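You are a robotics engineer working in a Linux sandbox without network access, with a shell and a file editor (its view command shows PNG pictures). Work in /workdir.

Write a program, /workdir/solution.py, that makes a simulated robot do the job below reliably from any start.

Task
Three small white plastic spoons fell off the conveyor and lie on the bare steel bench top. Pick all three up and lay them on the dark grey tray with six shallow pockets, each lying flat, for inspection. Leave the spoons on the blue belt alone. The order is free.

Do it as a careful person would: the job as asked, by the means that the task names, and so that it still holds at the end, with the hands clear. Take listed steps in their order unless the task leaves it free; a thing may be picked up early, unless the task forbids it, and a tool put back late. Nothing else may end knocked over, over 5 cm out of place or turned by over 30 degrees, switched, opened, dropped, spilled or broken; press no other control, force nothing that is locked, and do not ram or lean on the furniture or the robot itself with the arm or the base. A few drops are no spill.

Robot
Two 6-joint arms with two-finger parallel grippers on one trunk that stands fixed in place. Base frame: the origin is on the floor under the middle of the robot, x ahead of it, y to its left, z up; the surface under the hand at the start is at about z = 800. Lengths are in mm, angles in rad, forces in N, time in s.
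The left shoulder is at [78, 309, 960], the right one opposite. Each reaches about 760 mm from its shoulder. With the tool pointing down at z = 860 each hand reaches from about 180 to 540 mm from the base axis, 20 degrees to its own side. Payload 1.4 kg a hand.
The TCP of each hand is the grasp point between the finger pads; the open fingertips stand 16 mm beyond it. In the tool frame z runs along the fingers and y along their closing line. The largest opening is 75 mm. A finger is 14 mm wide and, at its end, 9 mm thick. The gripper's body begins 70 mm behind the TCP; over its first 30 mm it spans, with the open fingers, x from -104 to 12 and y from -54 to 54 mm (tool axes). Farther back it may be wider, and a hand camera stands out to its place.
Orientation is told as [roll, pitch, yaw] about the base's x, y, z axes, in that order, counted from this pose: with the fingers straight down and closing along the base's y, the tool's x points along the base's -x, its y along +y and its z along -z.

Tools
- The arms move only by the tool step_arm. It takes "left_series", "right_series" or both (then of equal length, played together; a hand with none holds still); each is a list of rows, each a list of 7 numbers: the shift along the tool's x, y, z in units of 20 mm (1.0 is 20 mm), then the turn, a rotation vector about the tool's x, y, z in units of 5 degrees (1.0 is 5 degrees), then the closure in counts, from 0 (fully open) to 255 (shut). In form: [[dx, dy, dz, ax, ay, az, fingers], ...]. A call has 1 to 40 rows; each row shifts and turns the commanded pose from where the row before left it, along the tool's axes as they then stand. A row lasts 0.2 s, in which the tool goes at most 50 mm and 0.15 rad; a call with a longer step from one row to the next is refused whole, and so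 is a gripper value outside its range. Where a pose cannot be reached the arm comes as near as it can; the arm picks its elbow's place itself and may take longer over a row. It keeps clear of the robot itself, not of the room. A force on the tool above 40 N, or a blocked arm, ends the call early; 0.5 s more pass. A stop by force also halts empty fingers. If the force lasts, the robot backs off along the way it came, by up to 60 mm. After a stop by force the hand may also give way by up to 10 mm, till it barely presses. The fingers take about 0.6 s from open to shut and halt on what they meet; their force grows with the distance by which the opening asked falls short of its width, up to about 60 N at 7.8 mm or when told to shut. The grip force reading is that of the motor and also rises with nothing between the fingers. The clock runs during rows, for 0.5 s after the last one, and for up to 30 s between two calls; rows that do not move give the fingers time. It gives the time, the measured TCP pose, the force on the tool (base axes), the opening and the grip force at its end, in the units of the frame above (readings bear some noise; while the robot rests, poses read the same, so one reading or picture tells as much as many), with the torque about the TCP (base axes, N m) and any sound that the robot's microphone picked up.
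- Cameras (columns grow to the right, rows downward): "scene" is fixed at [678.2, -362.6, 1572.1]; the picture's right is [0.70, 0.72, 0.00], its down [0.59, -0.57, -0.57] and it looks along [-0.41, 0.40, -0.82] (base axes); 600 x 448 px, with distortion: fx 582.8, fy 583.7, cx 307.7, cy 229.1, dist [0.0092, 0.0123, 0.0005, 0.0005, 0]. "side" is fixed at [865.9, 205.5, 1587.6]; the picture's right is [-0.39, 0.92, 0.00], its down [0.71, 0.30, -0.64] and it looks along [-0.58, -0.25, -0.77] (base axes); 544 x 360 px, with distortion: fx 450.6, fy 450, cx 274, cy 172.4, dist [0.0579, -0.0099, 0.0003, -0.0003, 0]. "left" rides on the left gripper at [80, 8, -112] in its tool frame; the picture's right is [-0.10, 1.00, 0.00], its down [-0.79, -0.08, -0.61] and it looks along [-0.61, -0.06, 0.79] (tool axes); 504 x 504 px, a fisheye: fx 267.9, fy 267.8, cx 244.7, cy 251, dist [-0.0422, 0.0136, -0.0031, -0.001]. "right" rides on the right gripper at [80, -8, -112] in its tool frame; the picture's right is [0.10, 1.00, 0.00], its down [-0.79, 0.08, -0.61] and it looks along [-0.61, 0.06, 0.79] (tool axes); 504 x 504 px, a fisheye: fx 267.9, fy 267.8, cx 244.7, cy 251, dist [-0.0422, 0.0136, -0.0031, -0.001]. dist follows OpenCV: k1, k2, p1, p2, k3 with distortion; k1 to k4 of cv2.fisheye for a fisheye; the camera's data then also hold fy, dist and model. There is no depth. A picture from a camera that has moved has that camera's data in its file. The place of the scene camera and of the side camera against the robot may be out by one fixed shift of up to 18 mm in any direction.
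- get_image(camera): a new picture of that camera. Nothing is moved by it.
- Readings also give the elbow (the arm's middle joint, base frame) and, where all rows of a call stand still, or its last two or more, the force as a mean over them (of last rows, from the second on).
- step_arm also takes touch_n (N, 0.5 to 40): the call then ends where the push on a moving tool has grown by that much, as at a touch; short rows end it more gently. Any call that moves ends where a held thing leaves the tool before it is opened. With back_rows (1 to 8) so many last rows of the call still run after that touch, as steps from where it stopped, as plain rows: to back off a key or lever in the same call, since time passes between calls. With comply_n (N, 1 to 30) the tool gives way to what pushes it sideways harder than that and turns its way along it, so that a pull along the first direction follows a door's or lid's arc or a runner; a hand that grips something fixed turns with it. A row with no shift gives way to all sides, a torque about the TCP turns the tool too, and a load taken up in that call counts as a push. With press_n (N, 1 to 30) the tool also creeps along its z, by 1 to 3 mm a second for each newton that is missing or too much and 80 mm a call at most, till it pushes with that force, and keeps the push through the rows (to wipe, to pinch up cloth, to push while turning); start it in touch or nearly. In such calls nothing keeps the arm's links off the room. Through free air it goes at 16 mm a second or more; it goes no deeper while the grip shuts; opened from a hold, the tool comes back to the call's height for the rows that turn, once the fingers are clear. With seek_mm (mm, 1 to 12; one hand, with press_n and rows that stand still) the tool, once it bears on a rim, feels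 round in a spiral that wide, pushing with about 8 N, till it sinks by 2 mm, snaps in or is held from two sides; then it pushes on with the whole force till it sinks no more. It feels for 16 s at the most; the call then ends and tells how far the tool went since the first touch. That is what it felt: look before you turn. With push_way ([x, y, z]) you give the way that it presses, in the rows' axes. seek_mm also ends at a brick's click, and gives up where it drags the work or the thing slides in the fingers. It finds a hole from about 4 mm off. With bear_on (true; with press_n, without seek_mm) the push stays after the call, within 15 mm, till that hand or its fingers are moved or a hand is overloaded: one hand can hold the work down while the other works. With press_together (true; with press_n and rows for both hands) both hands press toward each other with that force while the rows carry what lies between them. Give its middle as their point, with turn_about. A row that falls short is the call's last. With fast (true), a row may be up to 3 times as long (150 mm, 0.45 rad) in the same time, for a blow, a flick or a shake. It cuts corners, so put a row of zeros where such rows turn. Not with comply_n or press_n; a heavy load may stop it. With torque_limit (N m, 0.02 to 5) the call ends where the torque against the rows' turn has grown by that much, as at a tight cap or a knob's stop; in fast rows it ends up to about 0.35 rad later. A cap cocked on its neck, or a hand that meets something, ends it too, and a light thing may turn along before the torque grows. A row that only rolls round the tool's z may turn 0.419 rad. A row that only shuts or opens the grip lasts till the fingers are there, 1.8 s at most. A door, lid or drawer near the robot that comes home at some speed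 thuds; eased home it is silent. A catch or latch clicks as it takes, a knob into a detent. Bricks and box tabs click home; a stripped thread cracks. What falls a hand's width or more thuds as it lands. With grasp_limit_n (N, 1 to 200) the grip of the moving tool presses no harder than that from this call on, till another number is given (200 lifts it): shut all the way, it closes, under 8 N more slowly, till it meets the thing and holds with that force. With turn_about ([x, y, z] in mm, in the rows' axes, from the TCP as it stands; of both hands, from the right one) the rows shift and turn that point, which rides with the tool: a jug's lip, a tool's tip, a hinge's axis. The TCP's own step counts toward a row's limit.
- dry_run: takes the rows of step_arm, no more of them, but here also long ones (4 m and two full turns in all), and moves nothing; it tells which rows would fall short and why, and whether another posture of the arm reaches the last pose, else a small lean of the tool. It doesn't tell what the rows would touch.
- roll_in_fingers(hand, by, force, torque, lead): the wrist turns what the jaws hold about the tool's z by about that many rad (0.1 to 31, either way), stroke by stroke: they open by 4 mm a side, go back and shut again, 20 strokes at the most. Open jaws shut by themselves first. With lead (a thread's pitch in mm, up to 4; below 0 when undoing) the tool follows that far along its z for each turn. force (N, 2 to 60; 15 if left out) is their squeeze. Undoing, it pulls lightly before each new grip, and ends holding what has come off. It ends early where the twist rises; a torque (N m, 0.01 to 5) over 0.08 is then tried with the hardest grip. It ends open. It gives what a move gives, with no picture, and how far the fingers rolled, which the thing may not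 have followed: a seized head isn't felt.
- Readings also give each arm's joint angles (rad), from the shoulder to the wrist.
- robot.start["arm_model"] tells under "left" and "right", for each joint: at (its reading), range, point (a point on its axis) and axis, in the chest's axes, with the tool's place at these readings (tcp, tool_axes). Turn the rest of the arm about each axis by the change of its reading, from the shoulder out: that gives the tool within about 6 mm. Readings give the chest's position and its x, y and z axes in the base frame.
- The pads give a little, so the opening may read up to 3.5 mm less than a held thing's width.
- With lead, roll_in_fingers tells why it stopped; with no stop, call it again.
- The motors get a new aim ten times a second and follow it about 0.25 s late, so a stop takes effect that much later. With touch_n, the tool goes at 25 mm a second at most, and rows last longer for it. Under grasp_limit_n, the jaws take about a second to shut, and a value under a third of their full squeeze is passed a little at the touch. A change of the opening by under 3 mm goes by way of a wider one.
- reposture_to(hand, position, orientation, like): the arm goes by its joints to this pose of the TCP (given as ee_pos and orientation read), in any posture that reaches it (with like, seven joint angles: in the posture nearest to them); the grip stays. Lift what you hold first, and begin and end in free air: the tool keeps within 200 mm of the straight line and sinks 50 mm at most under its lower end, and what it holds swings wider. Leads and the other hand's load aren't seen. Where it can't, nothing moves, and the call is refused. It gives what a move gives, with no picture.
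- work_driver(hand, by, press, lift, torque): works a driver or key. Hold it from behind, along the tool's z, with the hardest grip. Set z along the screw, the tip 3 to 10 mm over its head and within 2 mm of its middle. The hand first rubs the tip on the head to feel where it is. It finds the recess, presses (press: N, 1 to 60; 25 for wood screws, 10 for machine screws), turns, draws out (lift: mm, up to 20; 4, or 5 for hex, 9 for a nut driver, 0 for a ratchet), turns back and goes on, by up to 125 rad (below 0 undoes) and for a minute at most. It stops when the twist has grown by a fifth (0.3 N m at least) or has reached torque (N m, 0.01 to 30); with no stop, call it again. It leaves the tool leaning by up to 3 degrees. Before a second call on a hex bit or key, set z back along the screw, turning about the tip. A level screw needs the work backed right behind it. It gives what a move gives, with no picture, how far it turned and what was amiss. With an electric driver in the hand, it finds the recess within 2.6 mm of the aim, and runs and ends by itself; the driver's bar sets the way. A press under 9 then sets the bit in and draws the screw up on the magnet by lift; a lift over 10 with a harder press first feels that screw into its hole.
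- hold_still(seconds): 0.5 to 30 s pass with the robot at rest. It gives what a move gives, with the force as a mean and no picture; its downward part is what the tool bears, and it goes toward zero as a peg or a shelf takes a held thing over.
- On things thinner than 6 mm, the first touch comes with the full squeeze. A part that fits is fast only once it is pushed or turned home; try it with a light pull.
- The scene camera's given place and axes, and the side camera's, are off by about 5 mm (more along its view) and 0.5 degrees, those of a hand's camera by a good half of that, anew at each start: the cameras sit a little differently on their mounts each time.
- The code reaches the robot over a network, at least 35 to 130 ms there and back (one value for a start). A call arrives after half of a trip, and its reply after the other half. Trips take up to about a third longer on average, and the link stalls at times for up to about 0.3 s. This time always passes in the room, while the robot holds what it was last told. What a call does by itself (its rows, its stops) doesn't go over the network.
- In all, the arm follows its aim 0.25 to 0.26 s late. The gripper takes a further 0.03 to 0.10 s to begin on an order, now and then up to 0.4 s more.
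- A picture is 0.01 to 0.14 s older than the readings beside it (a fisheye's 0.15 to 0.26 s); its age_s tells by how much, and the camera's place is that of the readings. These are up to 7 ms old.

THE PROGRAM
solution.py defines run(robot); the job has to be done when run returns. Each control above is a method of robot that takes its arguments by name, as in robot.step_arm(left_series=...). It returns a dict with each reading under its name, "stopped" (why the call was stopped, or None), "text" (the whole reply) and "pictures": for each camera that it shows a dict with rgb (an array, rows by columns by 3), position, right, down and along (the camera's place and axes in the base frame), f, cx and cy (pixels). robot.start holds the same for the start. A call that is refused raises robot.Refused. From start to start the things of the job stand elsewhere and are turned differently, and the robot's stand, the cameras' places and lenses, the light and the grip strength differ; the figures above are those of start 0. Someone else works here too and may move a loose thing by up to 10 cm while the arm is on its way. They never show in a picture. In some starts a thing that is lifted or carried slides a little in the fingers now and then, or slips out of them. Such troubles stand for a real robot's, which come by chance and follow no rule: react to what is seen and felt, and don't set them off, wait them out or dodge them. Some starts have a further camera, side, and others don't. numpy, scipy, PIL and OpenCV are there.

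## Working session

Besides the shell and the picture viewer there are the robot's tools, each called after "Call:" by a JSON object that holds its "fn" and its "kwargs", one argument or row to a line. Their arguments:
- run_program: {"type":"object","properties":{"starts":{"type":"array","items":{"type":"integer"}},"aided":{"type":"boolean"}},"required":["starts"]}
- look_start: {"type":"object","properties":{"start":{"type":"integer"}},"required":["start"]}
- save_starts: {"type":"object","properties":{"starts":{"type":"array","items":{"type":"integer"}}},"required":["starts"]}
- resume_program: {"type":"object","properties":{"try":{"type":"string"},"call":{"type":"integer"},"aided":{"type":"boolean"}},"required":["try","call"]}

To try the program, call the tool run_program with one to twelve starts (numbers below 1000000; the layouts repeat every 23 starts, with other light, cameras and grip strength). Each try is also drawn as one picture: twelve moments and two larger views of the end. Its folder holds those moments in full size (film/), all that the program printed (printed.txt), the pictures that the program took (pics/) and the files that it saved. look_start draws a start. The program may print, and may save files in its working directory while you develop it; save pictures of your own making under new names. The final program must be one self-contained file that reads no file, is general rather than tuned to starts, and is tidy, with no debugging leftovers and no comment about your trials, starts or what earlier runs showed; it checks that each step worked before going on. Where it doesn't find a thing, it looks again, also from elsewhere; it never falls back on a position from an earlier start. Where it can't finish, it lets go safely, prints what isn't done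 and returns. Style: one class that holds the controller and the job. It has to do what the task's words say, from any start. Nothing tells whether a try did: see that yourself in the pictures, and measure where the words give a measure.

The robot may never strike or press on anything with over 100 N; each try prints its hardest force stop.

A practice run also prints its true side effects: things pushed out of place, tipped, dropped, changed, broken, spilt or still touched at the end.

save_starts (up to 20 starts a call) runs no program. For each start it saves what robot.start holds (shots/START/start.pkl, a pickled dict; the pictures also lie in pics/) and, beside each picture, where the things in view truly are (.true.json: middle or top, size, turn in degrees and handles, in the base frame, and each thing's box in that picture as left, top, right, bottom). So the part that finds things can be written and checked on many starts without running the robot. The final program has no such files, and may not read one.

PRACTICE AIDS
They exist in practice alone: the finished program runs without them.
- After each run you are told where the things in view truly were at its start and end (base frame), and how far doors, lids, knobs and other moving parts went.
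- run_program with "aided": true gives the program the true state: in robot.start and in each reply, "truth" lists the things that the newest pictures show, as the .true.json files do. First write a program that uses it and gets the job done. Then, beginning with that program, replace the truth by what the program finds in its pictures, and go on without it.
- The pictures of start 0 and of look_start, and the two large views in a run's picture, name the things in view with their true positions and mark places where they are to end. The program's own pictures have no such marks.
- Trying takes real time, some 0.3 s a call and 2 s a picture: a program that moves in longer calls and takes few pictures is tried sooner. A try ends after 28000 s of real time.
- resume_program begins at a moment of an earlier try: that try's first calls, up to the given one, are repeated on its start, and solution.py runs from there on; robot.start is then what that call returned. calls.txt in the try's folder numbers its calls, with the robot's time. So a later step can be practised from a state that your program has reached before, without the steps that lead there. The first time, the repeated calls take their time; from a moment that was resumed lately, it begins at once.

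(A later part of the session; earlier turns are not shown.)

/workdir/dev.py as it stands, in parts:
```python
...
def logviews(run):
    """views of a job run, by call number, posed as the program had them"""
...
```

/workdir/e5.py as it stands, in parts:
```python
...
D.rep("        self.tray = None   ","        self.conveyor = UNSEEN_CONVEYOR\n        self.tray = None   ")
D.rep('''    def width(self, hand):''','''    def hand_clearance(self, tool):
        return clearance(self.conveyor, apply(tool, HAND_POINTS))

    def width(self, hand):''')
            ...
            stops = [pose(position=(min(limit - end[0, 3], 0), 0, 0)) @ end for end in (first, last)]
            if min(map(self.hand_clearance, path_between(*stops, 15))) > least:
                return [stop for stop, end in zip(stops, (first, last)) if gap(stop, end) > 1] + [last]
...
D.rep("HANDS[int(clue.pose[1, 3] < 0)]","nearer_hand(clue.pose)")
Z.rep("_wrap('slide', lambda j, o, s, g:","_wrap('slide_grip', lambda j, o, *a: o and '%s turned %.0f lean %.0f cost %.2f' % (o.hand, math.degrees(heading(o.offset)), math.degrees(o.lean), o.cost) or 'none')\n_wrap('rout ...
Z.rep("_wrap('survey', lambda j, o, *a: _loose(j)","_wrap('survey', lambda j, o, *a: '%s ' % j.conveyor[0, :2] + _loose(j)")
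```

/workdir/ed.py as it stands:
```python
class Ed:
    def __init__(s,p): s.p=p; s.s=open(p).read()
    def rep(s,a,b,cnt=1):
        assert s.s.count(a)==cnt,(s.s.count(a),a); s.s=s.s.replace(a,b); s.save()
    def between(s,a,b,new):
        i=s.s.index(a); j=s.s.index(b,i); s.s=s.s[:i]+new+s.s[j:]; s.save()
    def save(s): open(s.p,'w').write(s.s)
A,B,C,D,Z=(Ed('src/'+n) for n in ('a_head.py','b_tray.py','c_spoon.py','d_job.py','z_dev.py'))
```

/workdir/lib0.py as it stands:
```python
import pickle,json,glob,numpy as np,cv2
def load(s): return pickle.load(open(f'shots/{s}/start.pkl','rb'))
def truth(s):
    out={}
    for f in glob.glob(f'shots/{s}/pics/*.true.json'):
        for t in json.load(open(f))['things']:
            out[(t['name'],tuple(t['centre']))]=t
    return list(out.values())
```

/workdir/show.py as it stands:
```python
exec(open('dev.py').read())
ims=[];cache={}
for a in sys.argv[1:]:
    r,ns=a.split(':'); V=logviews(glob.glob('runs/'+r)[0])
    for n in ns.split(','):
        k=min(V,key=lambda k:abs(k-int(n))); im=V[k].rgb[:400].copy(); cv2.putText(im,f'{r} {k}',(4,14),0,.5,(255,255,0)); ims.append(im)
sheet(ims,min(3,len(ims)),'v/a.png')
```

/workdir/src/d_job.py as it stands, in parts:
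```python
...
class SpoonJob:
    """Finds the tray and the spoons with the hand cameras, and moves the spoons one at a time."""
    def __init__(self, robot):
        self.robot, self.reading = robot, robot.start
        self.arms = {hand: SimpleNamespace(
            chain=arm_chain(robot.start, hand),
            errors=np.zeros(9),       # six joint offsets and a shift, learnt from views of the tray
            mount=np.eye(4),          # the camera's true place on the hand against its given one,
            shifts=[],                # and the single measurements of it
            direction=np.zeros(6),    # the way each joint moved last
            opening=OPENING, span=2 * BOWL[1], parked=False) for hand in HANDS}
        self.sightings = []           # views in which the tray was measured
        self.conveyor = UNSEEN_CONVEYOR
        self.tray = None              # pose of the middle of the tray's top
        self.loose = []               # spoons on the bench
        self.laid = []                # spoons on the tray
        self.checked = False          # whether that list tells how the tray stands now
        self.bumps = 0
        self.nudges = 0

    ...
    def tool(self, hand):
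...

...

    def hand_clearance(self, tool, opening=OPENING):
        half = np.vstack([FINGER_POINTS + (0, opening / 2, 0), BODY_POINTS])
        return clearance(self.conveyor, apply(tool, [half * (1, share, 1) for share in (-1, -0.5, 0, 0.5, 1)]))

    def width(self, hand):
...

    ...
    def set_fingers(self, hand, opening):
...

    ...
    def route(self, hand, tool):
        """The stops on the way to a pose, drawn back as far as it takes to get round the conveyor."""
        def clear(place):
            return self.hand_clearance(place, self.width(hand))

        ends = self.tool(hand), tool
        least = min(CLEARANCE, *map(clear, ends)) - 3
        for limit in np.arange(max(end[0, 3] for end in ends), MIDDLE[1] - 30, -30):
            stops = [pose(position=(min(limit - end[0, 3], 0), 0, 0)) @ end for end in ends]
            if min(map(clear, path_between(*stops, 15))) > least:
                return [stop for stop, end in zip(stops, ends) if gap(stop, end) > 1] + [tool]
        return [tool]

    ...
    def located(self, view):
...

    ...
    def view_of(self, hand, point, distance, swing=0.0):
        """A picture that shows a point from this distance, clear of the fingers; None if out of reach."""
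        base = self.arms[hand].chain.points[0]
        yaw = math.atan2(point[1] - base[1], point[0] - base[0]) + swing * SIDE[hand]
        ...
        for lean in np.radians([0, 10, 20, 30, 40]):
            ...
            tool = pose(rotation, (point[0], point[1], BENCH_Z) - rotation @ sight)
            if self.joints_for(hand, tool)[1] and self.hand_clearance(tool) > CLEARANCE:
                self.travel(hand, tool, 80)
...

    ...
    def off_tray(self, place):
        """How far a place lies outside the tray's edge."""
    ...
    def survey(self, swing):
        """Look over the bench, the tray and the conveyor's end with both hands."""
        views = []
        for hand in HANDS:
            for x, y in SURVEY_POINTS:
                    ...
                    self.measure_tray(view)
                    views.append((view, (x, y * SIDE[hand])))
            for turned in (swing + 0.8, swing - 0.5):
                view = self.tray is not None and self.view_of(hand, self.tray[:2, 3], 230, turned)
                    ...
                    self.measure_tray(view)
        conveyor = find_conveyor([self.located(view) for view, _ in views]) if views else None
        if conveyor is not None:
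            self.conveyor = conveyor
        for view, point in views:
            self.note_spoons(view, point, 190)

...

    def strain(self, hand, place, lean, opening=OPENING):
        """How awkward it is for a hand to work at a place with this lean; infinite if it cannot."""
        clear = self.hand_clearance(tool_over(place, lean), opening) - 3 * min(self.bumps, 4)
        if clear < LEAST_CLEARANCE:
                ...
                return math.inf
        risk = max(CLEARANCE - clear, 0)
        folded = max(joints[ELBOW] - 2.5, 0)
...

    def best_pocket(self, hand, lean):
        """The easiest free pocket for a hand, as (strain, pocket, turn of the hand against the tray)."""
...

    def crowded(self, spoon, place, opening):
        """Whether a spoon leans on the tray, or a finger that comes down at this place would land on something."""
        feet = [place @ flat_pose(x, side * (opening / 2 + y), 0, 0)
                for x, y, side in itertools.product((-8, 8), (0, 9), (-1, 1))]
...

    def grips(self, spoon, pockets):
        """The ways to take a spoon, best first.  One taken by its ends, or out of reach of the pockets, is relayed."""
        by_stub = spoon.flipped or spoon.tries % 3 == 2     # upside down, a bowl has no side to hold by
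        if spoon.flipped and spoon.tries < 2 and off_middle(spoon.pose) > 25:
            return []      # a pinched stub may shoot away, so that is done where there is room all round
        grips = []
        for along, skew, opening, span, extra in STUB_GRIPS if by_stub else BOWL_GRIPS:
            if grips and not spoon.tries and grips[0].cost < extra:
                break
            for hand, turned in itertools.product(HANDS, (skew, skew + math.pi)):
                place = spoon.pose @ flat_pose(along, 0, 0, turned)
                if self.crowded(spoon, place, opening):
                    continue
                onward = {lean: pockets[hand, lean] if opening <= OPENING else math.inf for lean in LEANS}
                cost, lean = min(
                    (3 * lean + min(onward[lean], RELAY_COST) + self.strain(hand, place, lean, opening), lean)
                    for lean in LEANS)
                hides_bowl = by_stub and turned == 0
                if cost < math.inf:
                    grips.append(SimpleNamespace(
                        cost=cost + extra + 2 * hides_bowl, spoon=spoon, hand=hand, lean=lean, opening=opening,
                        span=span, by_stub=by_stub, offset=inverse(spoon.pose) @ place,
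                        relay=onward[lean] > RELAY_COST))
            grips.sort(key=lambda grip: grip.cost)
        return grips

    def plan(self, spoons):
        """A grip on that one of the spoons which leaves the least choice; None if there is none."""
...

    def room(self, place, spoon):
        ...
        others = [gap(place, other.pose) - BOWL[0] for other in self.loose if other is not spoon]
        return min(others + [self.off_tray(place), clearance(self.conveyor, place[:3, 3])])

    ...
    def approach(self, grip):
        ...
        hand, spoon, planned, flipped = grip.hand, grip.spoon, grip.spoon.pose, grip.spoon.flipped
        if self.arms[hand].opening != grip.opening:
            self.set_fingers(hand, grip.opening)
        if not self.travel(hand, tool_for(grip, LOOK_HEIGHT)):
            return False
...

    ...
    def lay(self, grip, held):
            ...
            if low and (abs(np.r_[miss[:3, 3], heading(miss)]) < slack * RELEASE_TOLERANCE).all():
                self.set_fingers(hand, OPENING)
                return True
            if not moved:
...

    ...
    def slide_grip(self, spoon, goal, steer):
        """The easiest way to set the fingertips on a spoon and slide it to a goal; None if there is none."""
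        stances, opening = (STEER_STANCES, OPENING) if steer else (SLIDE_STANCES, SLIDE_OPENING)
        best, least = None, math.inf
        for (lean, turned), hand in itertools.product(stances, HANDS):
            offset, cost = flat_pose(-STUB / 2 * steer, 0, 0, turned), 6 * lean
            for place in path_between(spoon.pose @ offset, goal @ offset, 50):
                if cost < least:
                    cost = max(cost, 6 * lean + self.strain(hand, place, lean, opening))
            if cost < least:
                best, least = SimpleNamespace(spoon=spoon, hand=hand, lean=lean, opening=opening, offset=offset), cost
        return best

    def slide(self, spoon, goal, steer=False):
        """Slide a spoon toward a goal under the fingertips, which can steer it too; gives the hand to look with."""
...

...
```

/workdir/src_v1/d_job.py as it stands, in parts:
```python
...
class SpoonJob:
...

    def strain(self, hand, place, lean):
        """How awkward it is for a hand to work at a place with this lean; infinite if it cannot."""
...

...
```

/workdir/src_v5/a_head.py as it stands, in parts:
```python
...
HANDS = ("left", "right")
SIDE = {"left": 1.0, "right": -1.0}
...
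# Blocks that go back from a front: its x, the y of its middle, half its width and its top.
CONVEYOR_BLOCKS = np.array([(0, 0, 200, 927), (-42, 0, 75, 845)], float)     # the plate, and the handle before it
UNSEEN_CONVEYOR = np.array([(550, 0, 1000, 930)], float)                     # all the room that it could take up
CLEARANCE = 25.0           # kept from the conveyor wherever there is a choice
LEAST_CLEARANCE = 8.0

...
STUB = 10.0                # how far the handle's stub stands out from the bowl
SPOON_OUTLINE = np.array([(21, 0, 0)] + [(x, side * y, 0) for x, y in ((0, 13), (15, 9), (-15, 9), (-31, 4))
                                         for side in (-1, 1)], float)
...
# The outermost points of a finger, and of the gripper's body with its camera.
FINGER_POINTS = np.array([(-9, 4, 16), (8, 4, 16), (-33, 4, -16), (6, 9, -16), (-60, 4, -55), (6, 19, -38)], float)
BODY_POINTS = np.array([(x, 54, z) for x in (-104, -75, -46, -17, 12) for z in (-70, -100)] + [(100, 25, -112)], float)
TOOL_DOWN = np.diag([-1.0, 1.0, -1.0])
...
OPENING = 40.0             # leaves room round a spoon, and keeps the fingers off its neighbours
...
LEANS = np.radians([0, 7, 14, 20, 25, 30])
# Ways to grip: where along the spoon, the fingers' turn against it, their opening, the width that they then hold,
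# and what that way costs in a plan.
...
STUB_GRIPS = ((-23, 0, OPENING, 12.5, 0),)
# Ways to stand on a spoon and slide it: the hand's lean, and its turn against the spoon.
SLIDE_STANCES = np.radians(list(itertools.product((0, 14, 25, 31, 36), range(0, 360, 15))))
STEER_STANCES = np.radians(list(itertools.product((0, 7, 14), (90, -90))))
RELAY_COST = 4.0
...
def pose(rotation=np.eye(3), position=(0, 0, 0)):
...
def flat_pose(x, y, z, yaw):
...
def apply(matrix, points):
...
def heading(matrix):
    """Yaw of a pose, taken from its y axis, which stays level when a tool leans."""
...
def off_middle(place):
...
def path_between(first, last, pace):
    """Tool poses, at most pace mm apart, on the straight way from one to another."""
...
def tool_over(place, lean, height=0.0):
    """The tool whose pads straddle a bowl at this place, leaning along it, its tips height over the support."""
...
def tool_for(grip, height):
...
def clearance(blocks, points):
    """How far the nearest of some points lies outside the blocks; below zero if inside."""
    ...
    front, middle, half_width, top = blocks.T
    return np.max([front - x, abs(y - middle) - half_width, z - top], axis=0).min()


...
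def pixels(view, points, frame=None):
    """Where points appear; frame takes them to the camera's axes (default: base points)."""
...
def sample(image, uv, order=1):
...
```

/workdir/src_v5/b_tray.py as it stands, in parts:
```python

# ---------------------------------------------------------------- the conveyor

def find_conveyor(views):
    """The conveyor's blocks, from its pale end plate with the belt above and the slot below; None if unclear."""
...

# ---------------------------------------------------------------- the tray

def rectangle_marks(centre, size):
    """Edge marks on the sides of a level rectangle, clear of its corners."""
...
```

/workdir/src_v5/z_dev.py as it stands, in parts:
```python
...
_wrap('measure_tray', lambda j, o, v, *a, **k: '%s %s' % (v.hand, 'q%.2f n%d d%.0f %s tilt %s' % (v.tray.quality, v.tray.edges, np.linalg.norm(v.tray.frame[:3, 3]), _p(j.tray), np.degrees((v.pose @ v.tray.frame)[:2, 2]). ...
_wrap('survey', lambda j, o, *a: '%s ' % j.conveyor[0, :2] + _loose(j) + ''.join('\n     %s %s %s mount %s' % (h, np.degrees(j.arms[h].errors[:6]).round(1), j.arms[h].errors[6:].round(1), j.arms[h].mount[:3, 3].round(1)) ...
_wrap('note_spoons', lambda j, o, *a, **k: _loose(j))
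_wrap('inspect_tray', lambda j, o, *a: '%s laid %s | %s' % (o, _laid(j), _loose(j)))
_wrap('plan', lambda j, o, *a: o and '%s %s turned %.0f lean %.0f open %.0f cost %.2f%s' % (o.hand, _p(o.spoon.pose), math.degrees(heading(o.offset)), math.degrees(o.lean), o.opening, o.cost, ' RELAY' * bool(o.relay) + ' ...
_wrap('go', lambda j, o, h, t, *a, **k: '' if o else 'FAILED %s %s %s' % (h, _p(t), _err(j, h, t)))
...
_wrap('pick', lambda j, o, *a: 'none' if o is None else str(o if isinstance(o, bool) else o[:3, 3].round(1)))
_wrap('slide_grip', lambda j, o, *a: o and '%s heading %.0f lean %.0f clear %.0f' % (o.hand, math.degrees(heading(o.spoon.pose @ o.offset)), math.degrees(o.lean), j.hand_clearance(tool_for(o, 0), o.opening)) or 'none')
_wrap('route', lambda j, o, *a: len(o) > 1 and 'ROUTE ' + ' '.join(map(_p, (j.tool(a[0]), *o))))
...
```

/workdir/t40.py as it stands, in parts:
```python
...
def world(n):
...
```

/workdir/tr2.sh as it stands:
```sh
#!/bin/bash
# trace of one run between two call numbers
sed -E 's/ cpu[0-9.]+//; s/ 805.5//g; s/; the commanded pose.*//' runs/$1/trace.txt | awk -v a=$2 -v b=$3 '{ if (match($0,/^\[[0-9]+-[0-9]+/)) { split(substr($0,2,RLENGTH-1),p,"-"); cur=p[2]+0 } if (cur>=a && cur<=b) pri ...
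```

View /workdir/v/a.png

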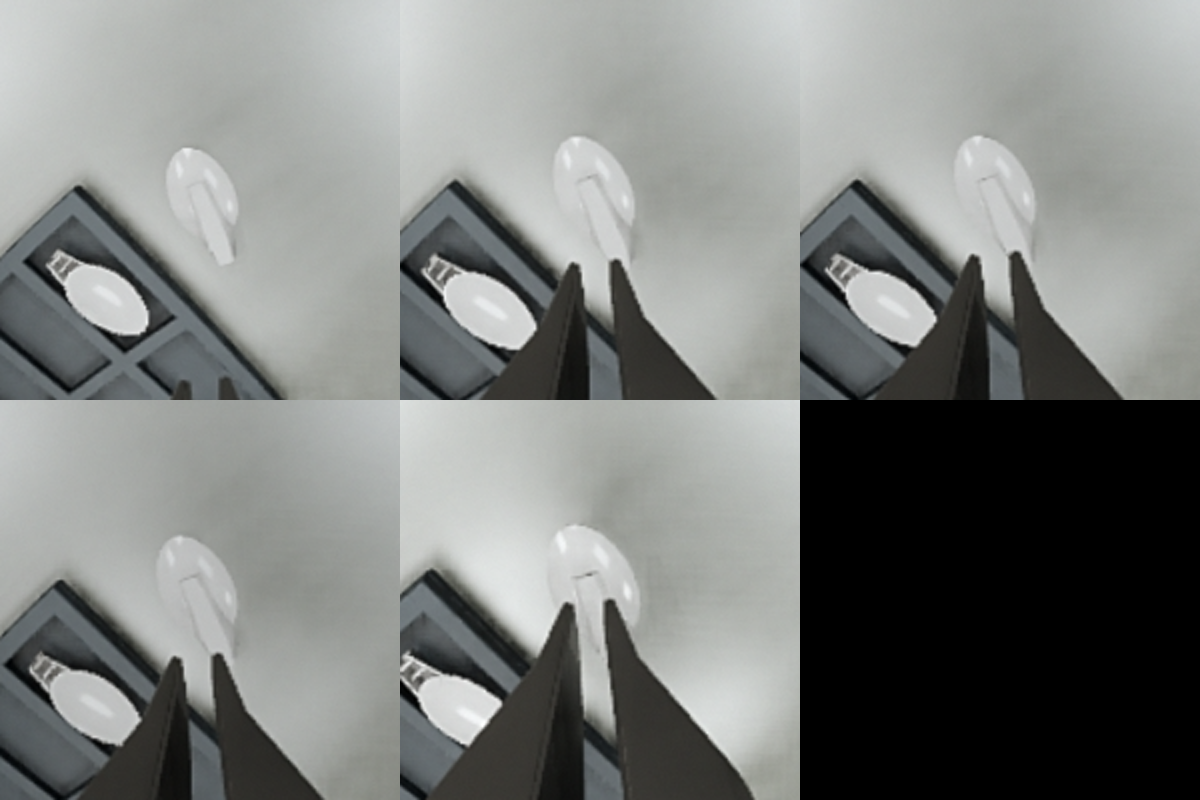

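```bash
cd /workdir; cat > t58.py <<'E'
exec(open('dev.py').read())
L=pickle.load(open('runs/'+sys.argv[1]+'/log.pkl','rb')); name=sys.argv[2]; last=None; n=0
for t,o in L:
    if t=='drive': d=o
    if 'truth' in o:
        c=[x for x in o['truth'] if x['name']==name]
        if c and c[0]['centre']!=last:
            last=c[0]['centre']; print(o.get('clock'),t,last)
    if t=='drive' and len(sys.argv)>3 and int(sys.argv[3])<=o['n']<=int(sys.argv[4]): print(o['n'],o['hand'],o['t0'][:3,3].round(),o['t1'][:3,3].round(),round(math.degrees(heading(o['t1']))))
E
python t58.py 034_start7 'sample cup' 322 352;  ./tr2.sh 034_start7 322 352; python show.py 034_start7:325,328,332,344
```

```text
0.0 start [491.0, 300.0, 828.0]
323 left [410. -67. 928.] [455. 296. 917.] -1
326 left [455. 296. 917.] [413. 295. 869.] 20
329 left [413. 295. 868.] [410. 293. 837.] 20
330 left [410. 293. 837.] [413. 295. 832.] 20
333 left [413. 295. 832.] [412. 295. 827.] 20
629.9 step_arm [493.0, 300.0, 827.0]
334 left [412. 295. 827.] [415. 295. 825.] 20
335 left [415. 295. 825.] [415. 295. 824.] 20
631.5 step_arm [494.0, 300.0, 827.0]
336 left [415. 295. 824.] [416. 295. 823.] 20
337 left [416. 295. 823.] [416. 294. 822.] 20
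633.0 step_arm [493.0, 300.0, 828.0]
338 left [416. 294. 822.] [415. 294. 821.] 20
633.9 step_arm [493.0, 300.0, 829.0]
339 left [415. 294. 821.] [415. 294. 821.] 20
634.7 step_arm [492.0, 299.0, 830.0]
340 left [415. 294. 821.] [413. 294. 821.] 20
341 left [413. 294. 821.] [412. 294. 820.] 20
636.3 step_arm [491.0, 299.0, 832.0]
342 left [412. 294. 820.] [410. 293. 821.] 20
640.0 step_arm [511.0, 313.0, 828.0]
347 left [401. 297. 816.] [391. 297. 843.] 20
348 left [391. 297. 843.] [401. 298. 851.] 20
349 left [401. 298. 851.] [455. -41. 853.] -8
352 left [455. -41. 853.] [456. -40. 836.] -9
[322-322 t601] measure_tray left q1.00 n249 d225 (416.2 -73.9 811.2 172) tilt [0.  0.2]
[318-322 t601] inspect_tray True laid [3] [4]F | (513.7 419.7 -55)0.30/0 (412.8 294.4 23)0.34/0 (233.6 -136.5 133)0.31/0F
[325-325 t608] plan left (412.2 295.7 20) turned 0 lean 14 open 40 cost 0.79
[328-330 t627] settle [-0.3 -0.8  0.2] [ 0.   0.9 -0.1] deg F [0.1, -0.7, 1.4]
     match 0.87 (413.8 295.7 20) moved (-0.1 1.0 0.0 0)
[332-342 t636] touch_down h 2.9 [ 1.7  2.  -3.5] [0.4 4.3 0.2] deg F [1.4, -2.0, 6.4]
     match 0.80 (409.6 296.0 808.4 21) moved (-3.8 1.7 0.0 1)
[344-346 t641] set_fingers left 0 -> 24.8 f 15.3 at (401.3 297.2 816.3 20)
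[325-346 t641] pick [-4.9  0.   9.7]
     match 0.74 (459.0 -41.2 845.0 -7) moved (-3.6 0.4 -0.0 1)
[351-351 t648] measure_tray left q0.98 n232 d149 (414.4 -73.5 810.4 172) tilt [-0.  -0.1]
```

View /workdir/v/a.png

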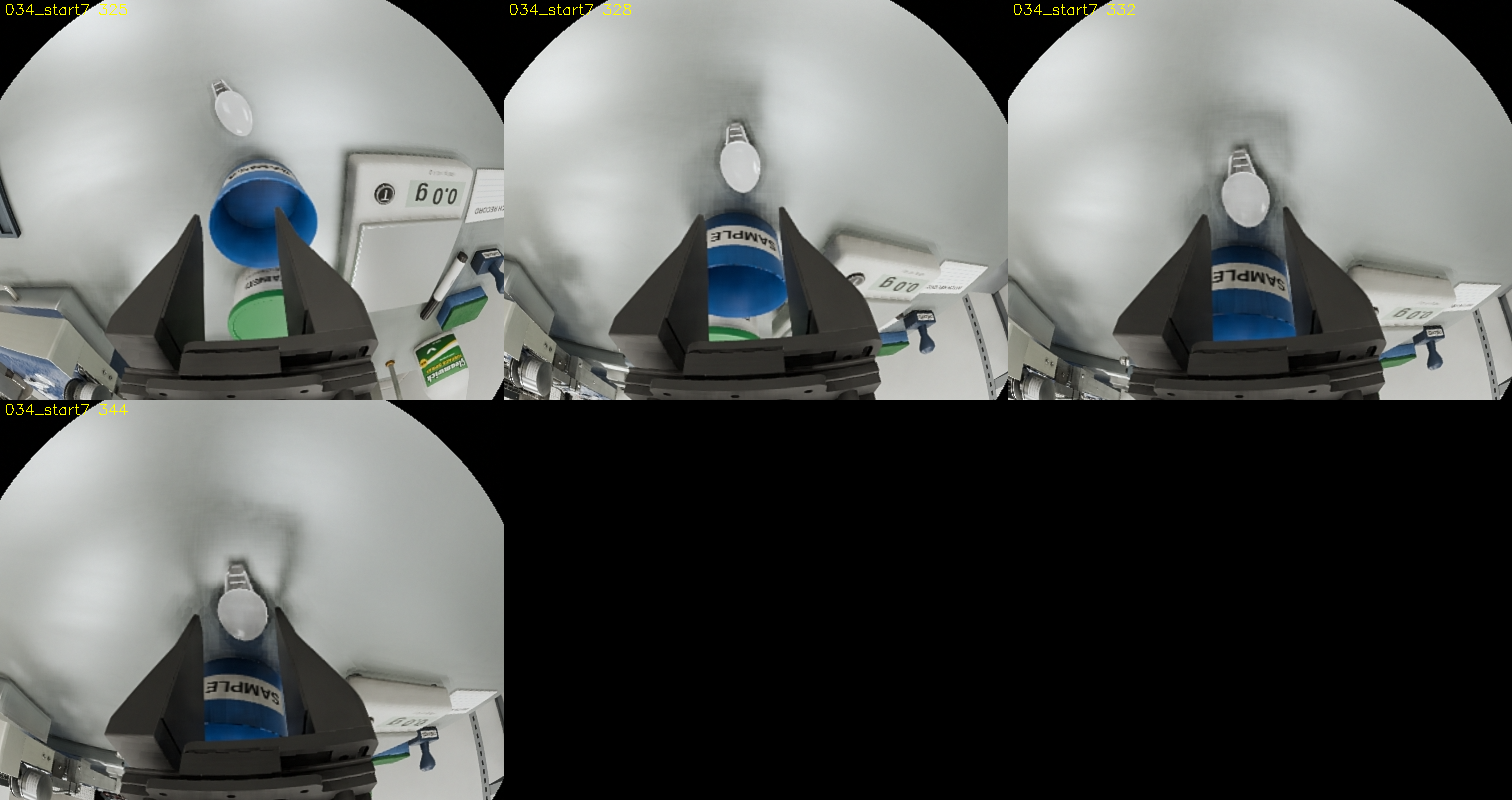

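```bash
cd /workdir; python - <<'E'
from ed import *
# end grip out, one opening for all ways of gripping
A.between('# Ways to grip: where along','# Ways to stand on','''# Ways to grip: where along the spoon, the fingers' turn against it, the width that they then hold, and what that
# way costs in a plan.
BOWL_GRIPS = ((0, 0, 26, 0), (0, 0.35, 26, 2), (0, -0.35, 26, 2))
STUB_GRIPS = ((-23, 0, 12.5, 0),)
''')
A.rep('''CONVEYOR_BLOCKS = np.array([(0, 0, 200, 927), (-42, 0, 75, 845)], float)''','''CONVEYOR_BLOCKS = np.array([(0, 0, 200, 927), (-42, 0, 68, 841)], float)''')
A.rep('LEAST_CLEARANCE = 8.0','LEAST_CLEARANCE = 1.0')
D.rep('''    def hand_clearance(self, tool, opening=OPENING):
        half = np.vstack([FINGER_POINTS + (0, opening / 2, 0), BODY_POINTS])
''','''    def hand_clearance(self, tool):
        half = np.vstack([FINGER_POINTS + (0, OPENING / 2, 0), BODY_POINTS])
''')
D.rep('''        def clear(place):
            return self.hand_clearance(place, self.width(hand))

        ends = self.tool(hand), tool
        least = min(CLEARANCE, *map(clear, ends)) - 3
''','''        ends = self.tool(hand), tool
        least = min(CLEARANCE, *map(self.hand_clearance, ends)) - 3
''')
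D.rep('if min(map(clear, path_between(*stops, 15))) > least:','if min(map(self.hand_clearance, path_between(*stops, 15))) > least:')
D.rep('def strain(self, hand, place, lean, opening=OPENING):','def strain(self, hand, place, lean):')
D.rep('self.hand_clearance(tool_over(place, lean), opening) -','self.hand_clearance(tool_over(place, lean)) -')
D.rep('def crowded(self, spoon, place, opening):','def crowded(self, spoon, place):')
D.rep('side * (opening / 2 + y)','side * (OPENING / 2 + y)')
D.between('    def grips(self, spoon, pockets):','    def plan(self','''    def grips(self, spoon, pockets):
        """The ways to take a spoon, best first.  One that is taken out of reach of the pockets is relayed."""
        by_stub = spoon.flipped or spoon.tries % 3 == 2     # upside down, a bowl has no side to hold by
        if spoon.flipped and spoon.tries < 2 and off_middle(spoon.pose) > 25:
            return []      # a pinched stub may shoot away, so that is done where there is room all round
        grips = []
        for along, skew, span, extra in STUB_GRIPS if by_stub else BOWL_GRIPS:
            if grips and not spoon.tries and grips[0].cost < extra:
                break
            for hand, turned in itertools.product(HANDS, (skew, skew + math.pi)):
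                offset = flat_pose(along, 0, 0, turned)
                if self.crowded(spoon, spoon.pose @ offset):
                    continue
                cost, lean = min((3 * lean + min(pockets[hand, lean], RELAY_COST)
                                  + self.strain(hand, spoon.pose @ offset, lean), lean) for lean in LEANS)
                hides_bowl = by_stub and turned == 0
                if cost < math.inf:
                    grips.append(SimpleNamespace(
                        cost=cost + extra + 2 * hides_bowl, spoon=spoon, hand=hand, lean=lean, offset=offset,
                        span=span, by_stub=by_stub, relay=pockets[hand, lean] > RELAY_COST))
            grips.sort(key=lambda grip: grip.cost)
        return grips

''')
D.rep('''        if self.arms[hand].opening != grip.opening:
            self.set_fingers(hand, grip.opening)
''','''        if self.arms[hand].opening != OPENING:
            self.set_fingers(hand, OPENING)
''')
D.rep('''            self.set_fingers(hand, grip.opening)
            return None''','''            self.set_fingers(hand, OPENING)
            return None''')
D.between('        stances, opening = (STEER','    def slide(self','''        best, least = None, math.inf
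        for (lean, turned), hand in itertools.product(STEER_STANCES if steer else SLIDE_STANCES, HANDS):
            offset, cost = flat_pose(-STUB / 2 * steer, 0, 0, turned), 6 * lean
            for place in path_between(spoon.pose @ offset, goal @ offset, 50):
                if cost < least:
                    cost = max(cost, 6 * lean + self.strain(hand, place, lean))
            if cost < least:
                best, least = SimpleNamespace(spoon=spoon, hand=hand, lean=lean, offset=offset), cost
        return best

''')
Z.rep("lean %.0f open %.0f cost","lean %.0f cost"); Z.rep("math.degrees(o.lean), o.opening, o.cost","math.degrees(o.lean), o.cost"); Z.rep("j.hand_clearance(tool_for(o, 0), o.opening)","j.hand_clearance(tool_for(o, 0))")
E
grep -n "opening" src/d_job.py
cat > cups.py <<'E'
import re,glob,json,pickle
exec(open('t40.py').read().split("def clear(")[0])
out={n:{} for n in range(23)}
for n in range(23):
    for x in truth(n): out[n][x['name']]=x['centre']
for r in sorted(glob.glob('runs/*/log.pkl')):
    n=int(r.split('start')[1].split('/')[0])%23
    if all(k in out[n] for k in ('sample cup','bench scale')): continue
    try: L=pickle.load(open(r,'rb'))
    except Exception: continue
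    for t,o in L:
        for x in o.get('truth',[]) or []: out[n].setdefault(x['name'],x['centre'])
pickle.dump(out,open('things.pkl','wb'))
for n in out: print(n,world(n)[:2],*[out[n].get(k,[0,0])[:2] for k in ('sample cup','bench scale','scrap cup')])
E
python cups.py
```

```text
16:            opening=OPENING, span=2 * BOWL[1], parked=False) for hand in HANDS}
60:        return arm.opening == 0 and -5 < self.width(hand) - arm.span < 3
71:        closure = round(255 * (1 - self.arms[hand].opening / FULL_OPENING))
80:    def set_fingers(self, hand, opening):
81:        self.arms[hand].opening = opening
85:            if abs(self.width(hand) - opening) < 1.5 or abs(self.width(hand) - before) < 0.5:
91:        self.arms[hand].opening = 0
191:        if len(arm.shifts) < 7 and arm.opening == OPENING:
442:        if self.arms[hand].opening != OPENING:
0 (649.0, -171.0) [546.0, 300.0] [601.0, 450.0] [625.0, -485.0]
1 (599.0, -171.0) [560.0, 300.0] [615.0, 450.0] [575.0, -485.0]
2 (549.0, -121.0) [535.0, 350.0] [590.0, 500.0] [525.0, -435.0]
3 (549.0, -171.0) [440.0, 300.0] [495.0, 450.0] [525.0, -485.0]
4 (549.0, -171.0) [496.0, 300.0] [551.0, 450.0] [525.0, -485.0]
5 (599.0, -71.0) [496.0, 400.0] [551.0, 550.0] [575.0, -385.0]
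6 (599.0, -121.0) [549.0, 350.0] [604.0, 500.0] [575.0, -435.0]
7 (599.0, -171.0) [491.0, 300.0] [546.0, 450.0] [575.0, -485.0]
8 (549.0, -121.0) [497.0, 350.0] [552.0, 500.0] [525.0, -435.0]
9 (649.0, -171.0) [591.0, 300.0] [646.0, 450.0] [625.0, -485.0]
10 (599.0, -121.0) [512.0, 350.0] [567.0, 500.0] [575.0, -435.0]
11 (599.0, -121.0) [490.0, 350.0] [545.0, 500.0] [575.0, -435.0]
12 (599.0, -71.0) [516.0, 400.0] [571.0, 550.0] [575.0, -385.0]
13 (599.0, -71.0) [521.0, 400.0] [576.0, 550.0] [575.0, -385.0]
14 (649.0, -121.0) [567.0, 350.0] [622.0, 500.0] [625.0, -435.0]
15 (599.0, -121.0) [523.0, 350.0] [578.0, 500.0] [575.0, -435.0]
16 (649.0, -171.0) [600.0, 300.0] [655.0, 450.0] [625.0, -485.0]
17 (549.0, -171.0) [486.0, 300.0] [541.0, 450.0] [525.0, -485.0]
18 (599.0, -171.0) [575.0, 327.0] [630.0, 477.0] [0, 0]
19 (599.0, -71.0) [498.0, 400.0] [553.0, 550.0] [575.0, -385.0]
20 (599.0, -171.0) [575.0, 332.0] [630.0, 482.0] [0, 0]
21 (599.0, -171.0) [525.0, 300.0] [580.0, 450.0] [575.0, -485.0]
22 (549.0, -121.0) [465.0, 350.0] [520.0, 500.0] [525.0, -435.0]
```

```bash
cd /workdir; cat > t59.py <<'E'
exec(open('t40.py').read().split("def clear(")[0])
from multiprocessing import Pool
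TH=pickle.load(open('things.pkl','rb'))
F=FINGER_POINTS
DENSE=np.vstack([np.linspace(F[a],F[b],10) for a,b in ((0,2),(2,4),(1,3),(3,5),(4,5))])+(0,20,0); DENSE=np.vstack([DENSE,DENSE*(1,-1,1),DENSE*(1,0,1)+(0,13,0),DENSE*(1,0,1)-(0,13,0)])
def cupgap(tool,c):
    P=apply(tool,DENSE); return np.maximum(np.hypot(*(P[:,:2]-c[:2]).T)-42,P[:,2]-855).min()
def one(n):
    rng=np.random.default_rng(n); wall,cy,tray,sp=world(n); out=[]
    cups=[np.array(TH[n][k]) for k in ('sample cup','scrap cup') if k in TH[n]]
    j=SpoonJob(SimpleNamespace(start=load(n))); j.tray=tray; j.conveyor=CONVEYOR_BLOCKS+(wall-2,cy,0,0)
    if hasattr(j,'cups'): j.cups=np.array([c[:2] for c in cups])
    pockets={(h,l):j.best_pocket(h,l)[0] for h in HANDS for l in LEANS}
    for p in sp:
        for k in range(41):
            a=rng.uniform(0,7); q=pose(position=rng.uniform(50,100)*np.array([math.cos(a),math.sin(a),0]))@p@flat_pose(0,0,0,rng.uniform(-.5,.5)) if k else p
            O=apply(q,SPOON_OUTLINE)
            if clearance(j.conveyor,O)<10 or min(j.off_tray(pose(position=o)) for o in O)<5 or min(np.hypot(*(O[:,:2]-c[:2]).T).min() for c in cups)<50: continue
            d=min(np.hypot(*(q[:2,3]-c[:2])) for c in cups)
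            if d>125: out.append((n,k,99,d,0)); continue
            s=SimpleNamespace(pose=q,score=.6,tries=0,flipped=False); j.loose=[s]
            g=j.grips(s,pockets)
            out.append((n,k,round(min(cupgap(tool_for(g[0],0),c) for c in cups)) if g else -99,round(d),round(math.degrees(g[0].lean)) if g else 0))
    return out
if __name__=='__main__':
    with Pool(2) as P: R=sum(P.map(one,range(23)),[])
    print(len(R),'near',sum(r[2]!=99 for r in R),'gap<3',sum(-99<r[2]<3 for r in R),'gap<-5',sum(-99<r[2]<-5 for r in R),'none',sum(r[2]==-99 for r in R))
    print('starts',[r for r in R if r[1]==0 and r[2]!=99]); print([r for r in R if r[2]<3])
E
time python t59.py
```

```text
2480 near 76 gap<3 14 gap<-5 8 none 0
starts [(16, 0, 26, 101, 25)]
[(0, 16, -5, 69, 7), (7, 16, -5, 71, 7), (7, 20, -6, 71, 7), (7, 26, -1, 74, 7), (7, 34, 1, 71, 7), (10, 1, -10, 80, 0), (10, 15, -14, 69, 0), (10, 17, -10, 79, 0), (10, 24, -6, 86, 0), (11, 13, -8, 68, 0), (11, 17, 2, 81, 0), (11, 34, -3, 74, 0), (11, 39, -6, 72, 0), (16, 26, -7, 63, 25)]
real	0m35.648s
user	1m7.246s
sys	0m0.156s
```

```bash
cd /workdir; python - <<'E'
from ed import *
A.rep('''CLEARANCE = 25.0           # kept from the conveyor wherever there is a choice
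''','''EDGE_TO_PLATE = 339.0      # the bench's near edge lies this far before the plate
CUP_TOP = 856.0
CLEARANCE = 25.0           # kept from the conveyor and the cups wherever there is a choice
''')
A.rep('''FINGER_POINTS = np.array([(-9, 4, 16), (8, 4, 16), (-33, 4, -16), (6, 9, -16), (-60, 4, -55), (6, 19, -38)], float)
''','''FINGER_POINTS = np.array([(-9, 4, 16), (-33, 4, -16), (-48, 4, -38), (-60, 4, -55),
                          (8, 4, 16), (6, 9, -16), (6, 19, -38)], float)
''')
A.rep('''    return np.max([front - x, abs(y - middle) - half_width, z - top], axis=0).min()
''','''    return np.max([front - x, abs(y - middle) - half_width, z - top], axis=0).min(initial=math.inf)


def hand_clearance(blocks, tool):
    half = np.vstack([FINGER_POINTS + (0, OPENING / 2, 0), BODY_POINTS])
    return clearance(blocks, apply(tool, [half * (1, share, 1) for share in (-1, -0.5, 0, 0.5, 1)]))
''')
A.rep('# ---------------------------------------------------------------- the conveyor','# ---------------------------------------------------------------- what stands in the way')
A.s+='''

def find_cups(views):
    """A block round each brightly coloured cup: the places that look coloured from every side."""
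    step, coloured, plain = 5.0, 0, 0
    xs, ys = np.arange(360, 680, step), np.arange(-540, 540, step)
    for view in views:
        uv = pixels(view, np.stack(np.meshgrid(xs, ys, CUP_TOP), -1)[:, :, 0])
        seen, vivid = sample(view.clear, uv, 0) > 0, sample(np.ptp(np.log(view.rgb + 15.0), axis=2), uv) > 0.65
        coloured, plain = coloured + (seen & vivid), plain + (seen & ~vivid)
    boxes = cv2.connectedComponentsWithStats((coloured > 3 * plain + 1).astype(np.uint8))[2][1:]
    return np.reshape([(xs[j], ys[i + width // 2], width * step / 2, CUP_TOP)
                       for j, i, _, width, cells in boxes if cells > 80], (-1, 4))
'''; A.save()
D.rep('''    def hand_clearance(self, tool):
        half = np.vstack([FINGER_POINTS + (0, OPENING / 2, 0), BODY_POINTS])
        return clearance(self.conveyor, apply(tool, [half * (1, share, 1) for share in (-1, -0.5, 0, 0.5, 1)]))

''','')
D.rep('least = min(CLEARANCE, *map(self.hand_clearance, ends)) - 3','least = min(CLEARANCE, *(hand_clearance(self.conveyor, end) for end in ends)) - 3')
D.rep('if min(map(self.hand_clearance, path_between(*stops, 15))) > least:','if all(hand_clearance(self.conveyor, place) > least for place in path_between(*stops, 15)):')
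D.rep('self.hand_clearance(tool) > CLEARANCE','hand_clearance(self.conveyor, tool) > CLEARANCE')
D.rep('''        clear = self.hand_clearance(tool_over(place, lean)) - 3 * min(self.bumps, 4)
''','''        tool = tool_over(place, lean)
        clear = hand_clearance(self.conveyor, tool) - 3 * min(self.bumps, 4)
''')
D.rep('risk = max(CLEARANCE - clear, 0)','risk = CLEARANCE - min(CLEARANCE, clear, hand_clearance(self.cups, tool))')
D.rep('''        self.conveyor = UNSEEN_CONVEYOR
''','''        self.conveyor = UNSEEN_CONVEYOR
        self.cups = np.zeros((0, 4))
''')
D.rep('''        conveyor = find_conveyor([self.located(view) for view, _ in views]) if views else None
        if conveyor is not None:
            self.conveyor = conveyor
        for view, point in views:
''','''        if views:
            conveyor = find_conveyor([self.located(view) for view in views])
            self.conveyor, self.cups = self.conveyor if conveyor is None else conveyor, find_cups(views)
        for view, point in zip(views, points):
''')
D.rep('''        views = []
        for hand in HANDS:''','''        views, points = [], []
        for hand in HANDS:''')
D.rep('''                    views.append((view, (x, y * SIDE[hand])))
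''','''                    views.append(view)
                    points.append((x, y * SIDE[hand]))
''')
D.rep('"""Look over the bench, the tray and the conveyor\'s end with both hands."""','"""Look over the bench and what stands on it with both hands."""')
D.rep('''        return min(others + [self.off_tray(place), clearance(self.conveyor, place[:3, 3])])''','''        return min(others + [self.off_tray(place), clearance(np.vstack([self.conveyor, self.cups]), place[:3, 3])])''')
Z.rep("j.hand_clearance(tool_for(o, 0))","hand_clearance(j.conveyor, tool_for(o, 0))")
Z.rep("'%s ' % j.conveyor[0, :2]","'%s %s ' % (j.conveyor[0, :2], j.cups[:, :3].round().tolist())")
E
cat > t60.py <<'E'
exec(open('dev.py').read())
TH=pickle.load(open('things.pkl','rb'))
for r in sorted(glob.glob('runs/02[2-5]*/log.pkl')+glob.glob('runs/03*/log.pkl')):
    r=os.path.dirname(r); n=int(r.split('start')[1])%23
    try: V=logviews(r)
    except Exception as e: continue
    vs=[V[k] for k in sorted(V)][:12]; vs=[v for v in vs if v.tooltrue[2,3]>935][:8]
    if len(vs)<6: continue
    t=time.time(); C=find_cups(vs)
    print(r[5:],len(vs),C[:,:3].round().astype(int).tolist(),'true',[(int(TH[n][k][0]-42),int(TH[n][k][1])) for k in ('scrap cup','sample cup') if k in TH[n]],'%.2f'%(time.time()-t))
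E
python t60.py
```

```text
Traceback (most recent call last):
  File "<stdin>", line 19, in <module>
  File "/workdir/ed.py", line 4, in rep
    assert s.s.count(a)==cnt,(s.s.count(a),a); s.s=s.s.replace(a,b); s.save()
           ^^^^^^^^^^^^^^^^^
AssertionError: (0, '# ---------------------------------------------------------------- the conveyor')
Traceback (most recent call last):
  File "/workdir/t60.py", line 9, in <module>
    t=time.time(); C=find_cups(vs)
                     ^^^^^^^^^
NameError: name 'find_cups' is not defined
```

```bash
cd /workdir; grep -n -- '-------' src/[a-c]*.py; python - <<'E'
from ed import *
B.rep('# ---------------------------------------------------------------- the conveyor','# ---------------------------------------------------------------- what stands in the way')
B.rep('''

# ---------------------------------------------------------------- the tray''','''

def find_cups(views):
    """A block round each brightly coloured cup: the places that look coloured from every side."""
    step, coloured, plain = 5.0, 0, 0
    xs, ys = np.arange(360, 680, step), np.arange(-540, 540, step)
    for view in views:
        uv = pixels(view, np.stack(np.meshgrid(xs, ys, CUP_TOP), -1)[:, :, 0])
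        seen, vivid = sample(view.clear, uv, 0) > 0, sample(np.ptp(np.log(view.rgb + 15.0), axis=2), uv) > 0.65
        coloured, plain = coloured + (seen & vivid), plain + (seen & ~vivid)
    boxes = cv2.connectedComponentsWithStats((coloured > 3 * plain + 1).astype(np.uint8))[2][1:]
    return np.reshape([(xs[j], ys[i + width // 2], width * step / 2, CUP_TOP)
                       for j, i, _, width, cells in boxes if cells > 80], (-1, 4))


# ---------------------------------------------------------------- the tray''')
D.rep('''    def hand_clearance(self, tool):
        half = np.vstack([FINGER_POINTS + (0, OPENING / 2, 0), BODY_POINTS])
        return clearance(self.conveyor, apply(tool, [half * (1, share, 1) for share in (-1, -0.5, 0, 0.5, 1)]))

''','')
D.rep('least = min(CLEARANCE, *map(self.hand_clearance, ends)) - 3','least = min(CLEARANCE, *(hand_clearance(self.conveyor, end) for end in ends)) - 3')
D.rep('if min(map(self.hand_clearance, path_between(*stops, 15))) > least:','if all(hand_clearance(self.conveyor, place) > least for place in path_between(*stops, 15)):')
D.rep('self.hand_clearance(tool) > CLEARANCE','hand_clearance(self.conveyor, tool) > CLEARANCE')
D.rep('''        clear = self.hand_clearance(tool_over(place, lean)) - 3 * min(self.bumps, 4)
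''','''        tool = tool_over(place, lean)
        clear = hand_clearance(self.conveyor, tool) - 3 * min(self.bumps, 4)
''')
D.rep('risk = max(CLEARANCE - clear, 0)','risk = CLEARANCE - min(CLEARANCE, clear, hand_clearance(self.cups, tool))')
D.rep('''        self.conveyor = UNSEEN_CONVEYOR
''','''        self.conveyor = UNSEEN_CONVEYOR
        self.cups = np.zeros((0, 4))
''')
D.rep('''        conveyor = find_conveyor([self.located(view) for view, _ in views]) if views else None
        if conveyor is not None:
            self.conveyor = conveyor
        for view, point in views:
''','''        if views:
            conveyor = find_conveyor([self.located(view) for view in views])
            self.conveyor, self.cups = self.conveyor if conveyor is None else conveyor, find_cups(views)
        for view, point in zip(views, points):
''')
D.rep('''        views = []
        for hand in HANDS:''','''        views, points = [], []
        for hand in HANDS:''')
D.rep('''                    views.append((view, (x, y * SIDE[hand])))
''','''                    views.append(view)
                    points.append((x, y * SIDE[hand]))
''')
D.rep('"""Look over the bench, the tray and the conveyor\'s end with both hands."""','"""Look over the bench and what stands on it with both hands."""')
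D.rep('''        return min(others + [self.off_tray(place), clearance(self.conveyor, place[:3, 3])])''','''        return min(others + [self.off_tray(place), clearance(np.vstack([self.conveyor, self.cups]), place[:3, 3])])''')
Z.rep("j.hand_clearance(tool_for(o, 0))","hand_clearance(j.conveyor, tool_for(o, 0))")
Z.rep("'%s ' % j.conveyor[0, :2]","'%s %s ' % (j.conveyor[0, :2], j.cups[:, :3].round().tolist())")
E
python t60.py
```

```text
src/a_head.py:109:# ---------------------------------------------------------------- geometry
src/a_head.py:260:# ---------------------------------------------------------------- cameras
src/b_tray.py:3:# ---------------------------------------------------------------- the conveyor
src/b_tray.py:20:# ---------------------------------------------------------------- the tray
src/c_spoon.py:3:# ---------------------------------------------------------------- spoons
022_start46 8 [[595, -455, 45]] true [(583, -485), (504, 300)] 0.30
022_start47 8 [[530, -460, 42], [520, 295, 35]] true [(533, -485), (518, 300)] 0.25
022_start48 8 [[505, 345, 38]] true [(483, -435), (493, 350)] 0.25
022_start49 8 [[500, -480, 58]] true [(483, -485), (398, 300)] 0.24
022_start50 8 [[465, -455, 45], [460, 300, 38]] true [(483, -485), (454, 300)] 0.24
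022_start52 8 [[550, -425, 48], [515, 350, 42]] true [(533, -435), (507, 350)] 0.24
022_start53 8 [[535, -450, 42], [460, 305, 42]] true [(533, -485), (449, 300)] 0.24
022_start54 8 [[515, -425, 42], [460, 345, 42]] true [(483, -435), (455, 350)] 0.25
022_start55 8 [[575, -465, 52], [540, 305, 40]] true [(583, -485), (549, 300)] 0.24
022_start56 8 [[540, -425, 55], [490, 350, 40]] true [(533, -435), (470, 350)] 0.24
022_start57 8 [[530, -435, 48], [460, 350, 40]] true [(533, -435), (448, 350)] 0.24
024_start58 8 [[535, -375, 45], [480, 390, 35]] true [(533, -385), (474, 400)] 0.24
024_start59 8 [[525, -375, 45], [480, 390, 48]] true [(533, -385), (479, 400)] 0.24
024_start60 8 [[575, -420, 50], [515, 355, 40]] true [(583, -435), (525, 350)] 0.24
024_start61 8 [[545, -425, 50], [485, 350, 42]] true [(533, -435), (481, 350)] 0.24
024_start62 8 [[570, -490, 50]] true [(583, -485), (558, 300)] 0.24
024_start63 8 [[450, 295, 45]] true [(483, -485), (444, 300)] 0.24
024_start64 8 [[535, -485, 55], [525, 320, 35]] true [(533, 327)] 0.24
024_start65 8 [[535, -380, 38], [465, 395, 45]] true [(533, -385), (456, 400)] 0.24
024_start67 8 [[525, -475, 45], [490, 300, 40]] true [(533, -485), (483, 300)] 0.24
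025_start108 8 [[570, -490, 45]] true [(583, -485), (558, 300)] 0.24
025_start114 8 [[495, -420, 45]] true [(483, -435), (423, 350)] 0.24
025_start66 8 [[560, -485, 40], [540, 325, 40]] true [(533, 332)] 0.24
030_start20 8 [[565, -490, 38], [540, 325, 38]] true [(533, 332)] 0.24
031_start43 8 [[565, -485, 40], [540, 325, 40]] true [(533, 332)] 0.24
032_start0 8 [[580, -455, 38]] true [(583, -485), (504, 300)] 0.24
032_start43 8 [[565, -490, 38], [540, 320, 38]] true [(533, 332)] 0.24
033_start0 8 [[580, -455, 38]] true [(583, -485), (504, 300)] 0.26
033_start1 8 [[525, -455, 45], [520, 290, 42]] true [(533, -485), (518, 300)] 0.24
033_start2 8 [[505, 345, 38]] true [(483, -435), (493, 350)] 0.24
033_start3 8 [[500, -475, 55], [410, 305, 35]] true [(483, -485), (398, 300)] 0.25
033_start4 8 [[475, -460, 48], [455, 305, 40]] true [(483, -485), (454, 300)] 0.25
033_start5 8 [[545, -385, 42], [470, 400, 40]] true [(533, -385), (454, 400)] 0.25
034_start10 8 [[540, -420, 50], [490, 350, 35]] true [(533, -435), (470, 350)] 0.25
034_start4 8 [[480, -460, 48], [465, 295, 40]] true [(483, -485), (454, 300)] 0.25
034_start6 8 [[550, -425, 48], [515, 350, 40]] true [(533, -435), (507, 350)] 0.25
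034_start7 8 [[535, -450, 42], [480, 305, 42]] true [(533, -485), (449, 300)] 0.25
034_start8 8 [[515, -420, 42], [465, 345, 42]] true [(483, -435), (455, 350)] 0.24
034_start9 8 [[580, -465, 55], [540, 295, 38]] true [(583, -485), (549, 300)] 0.24
```

```bash
cd /workdir; cat > t61.py <<'E'
exec(open('dev.py').read())
TH=pickle.load(open('things.pkl','rb')); data=[]
step=5.; xs, ys = np.arange(360, 680, step), np.arange(-540, 540, step)
for r in sorted(glob.glob('runs/02[2-5]*/log.pkl')+glob.glob('runs/03[34]*/log.pkl')):
    r=os.path.dirname(r); n=int(r.split('start')[1])%23
    try: V=logviews(r)
    except Exception as e: continue
    vs=[V[k] for k in sorted(V)][:12]; 
    t=[v.tray0 for k,v in sorted(V.items()) if v.tray0 is not None and k>30][0]; off=t[:2,3]-TH[n]['sample tray'][:2]
    vs=[v for v in vs if v.tooltrue[2,3]>935][:8]
    if len(vs)<6: continue
    S=[]
    for v in vs:
        uv = pixels(v, np.stack(np.meshgrid(xs, ys, CUP_TOP), -1)[:, :, 0])
        S.append((sample(v.clear, uv, 0) > 0, np.stack([sample(v.rgb[...,c].astype(float),uv) for c in range(3)],-1)))
    data.append((r,n,off,S))
pickle.dump(data,open('cupdata.pkl','wb'))
E
python t61.py; cat > t62.py <<'E'
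exec(open('dev.py').read())
TH=pickle.load(open('things.pkl','rb')); data=pickle.load(open('cupdata.pkl','rb'))
step=5.; xs, ys = np.arange(360, 680, step), np.arange(-540, 540, step)
ims=[]
for r,n,off,S in [d for d in data if d[0][5:] in ('034_start7','022_start46','025_start114')]:
    row=[np.where(s[...,None],c,0).astype(np.uint8) for s,c in S if s.mean()>.1]
    ims.append(np.hstack(row+[row[0]*0]*(8-len(row))))
cv2.imwrite('v/a.png',cv2.resize(np.vstack(ims),None,fx=2,fy=1.5)[...,::-1])
for thr,k,b,cells in ((.65,3,15,80),(.45,3,15,80),(.45,1,15,80),(.55,1,5,80),(.4,1,15,100),(.7,1,5,80)):
    E=[];miss=0;false=0
    for r,n,off,S in data:
        col=sum(s&(np.ptp(np.log(c+b),axis=2)>thr) for s,c in S); seen=sum(s*1 for s,c in S)
        _,_,st,ce=cv2.connectedComponentsWithStats((col>k*(seen-col)+1).astype(np.uint8))
        C=np.array([(360+5*c[0],-540+5*c[1]) for s,c in zip(st[1:],ce[1:]) if s[4]>cells]).reshape(-1,2)-off
        T=np.array(TH[n]['sample cup'][:2]); d=np.linalg.norm(C-T,axis=1)
        if len(d) and d.min()<40: E.append(C[d.argmin()]-T)
        else: miss+=1
        false+=sum((abs(c[1])<230) or c[0]<420 for c in C)
    print(thr,k,b,len(data),'miss',miss,'false',false,np.mean(E,0).round(1),np.std(E,0).round(1),np.abs(E).max(0).round())
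E
python t62.py
```

```text
0.65 3 15 35 miss 6 false 0 [ 0.6 -3.8] [6.9 6.6] [17. 17.]
0.45 3 15 35 miss 3 false 0 [-0.  -4.8] [6.6 7. ] [17. 29.]
0.45 1 15 35 miss 2 false 0 [-1.7 -6.8] [6.7 7.5] [23. 29.]
0.55 1 5 35 miss 3 false 0 [-0.8 -6.1] [5.9 7.2] [13. 29.]
0.4 1 15 35 miss 3 false 0 [-1.3 -6.3] [5.5 6.6] [12. 28.]
0.7 1 5 35 miss 3 false 0 [-0.4 -5.9] [6.9 7.6] [13. 30.]
```

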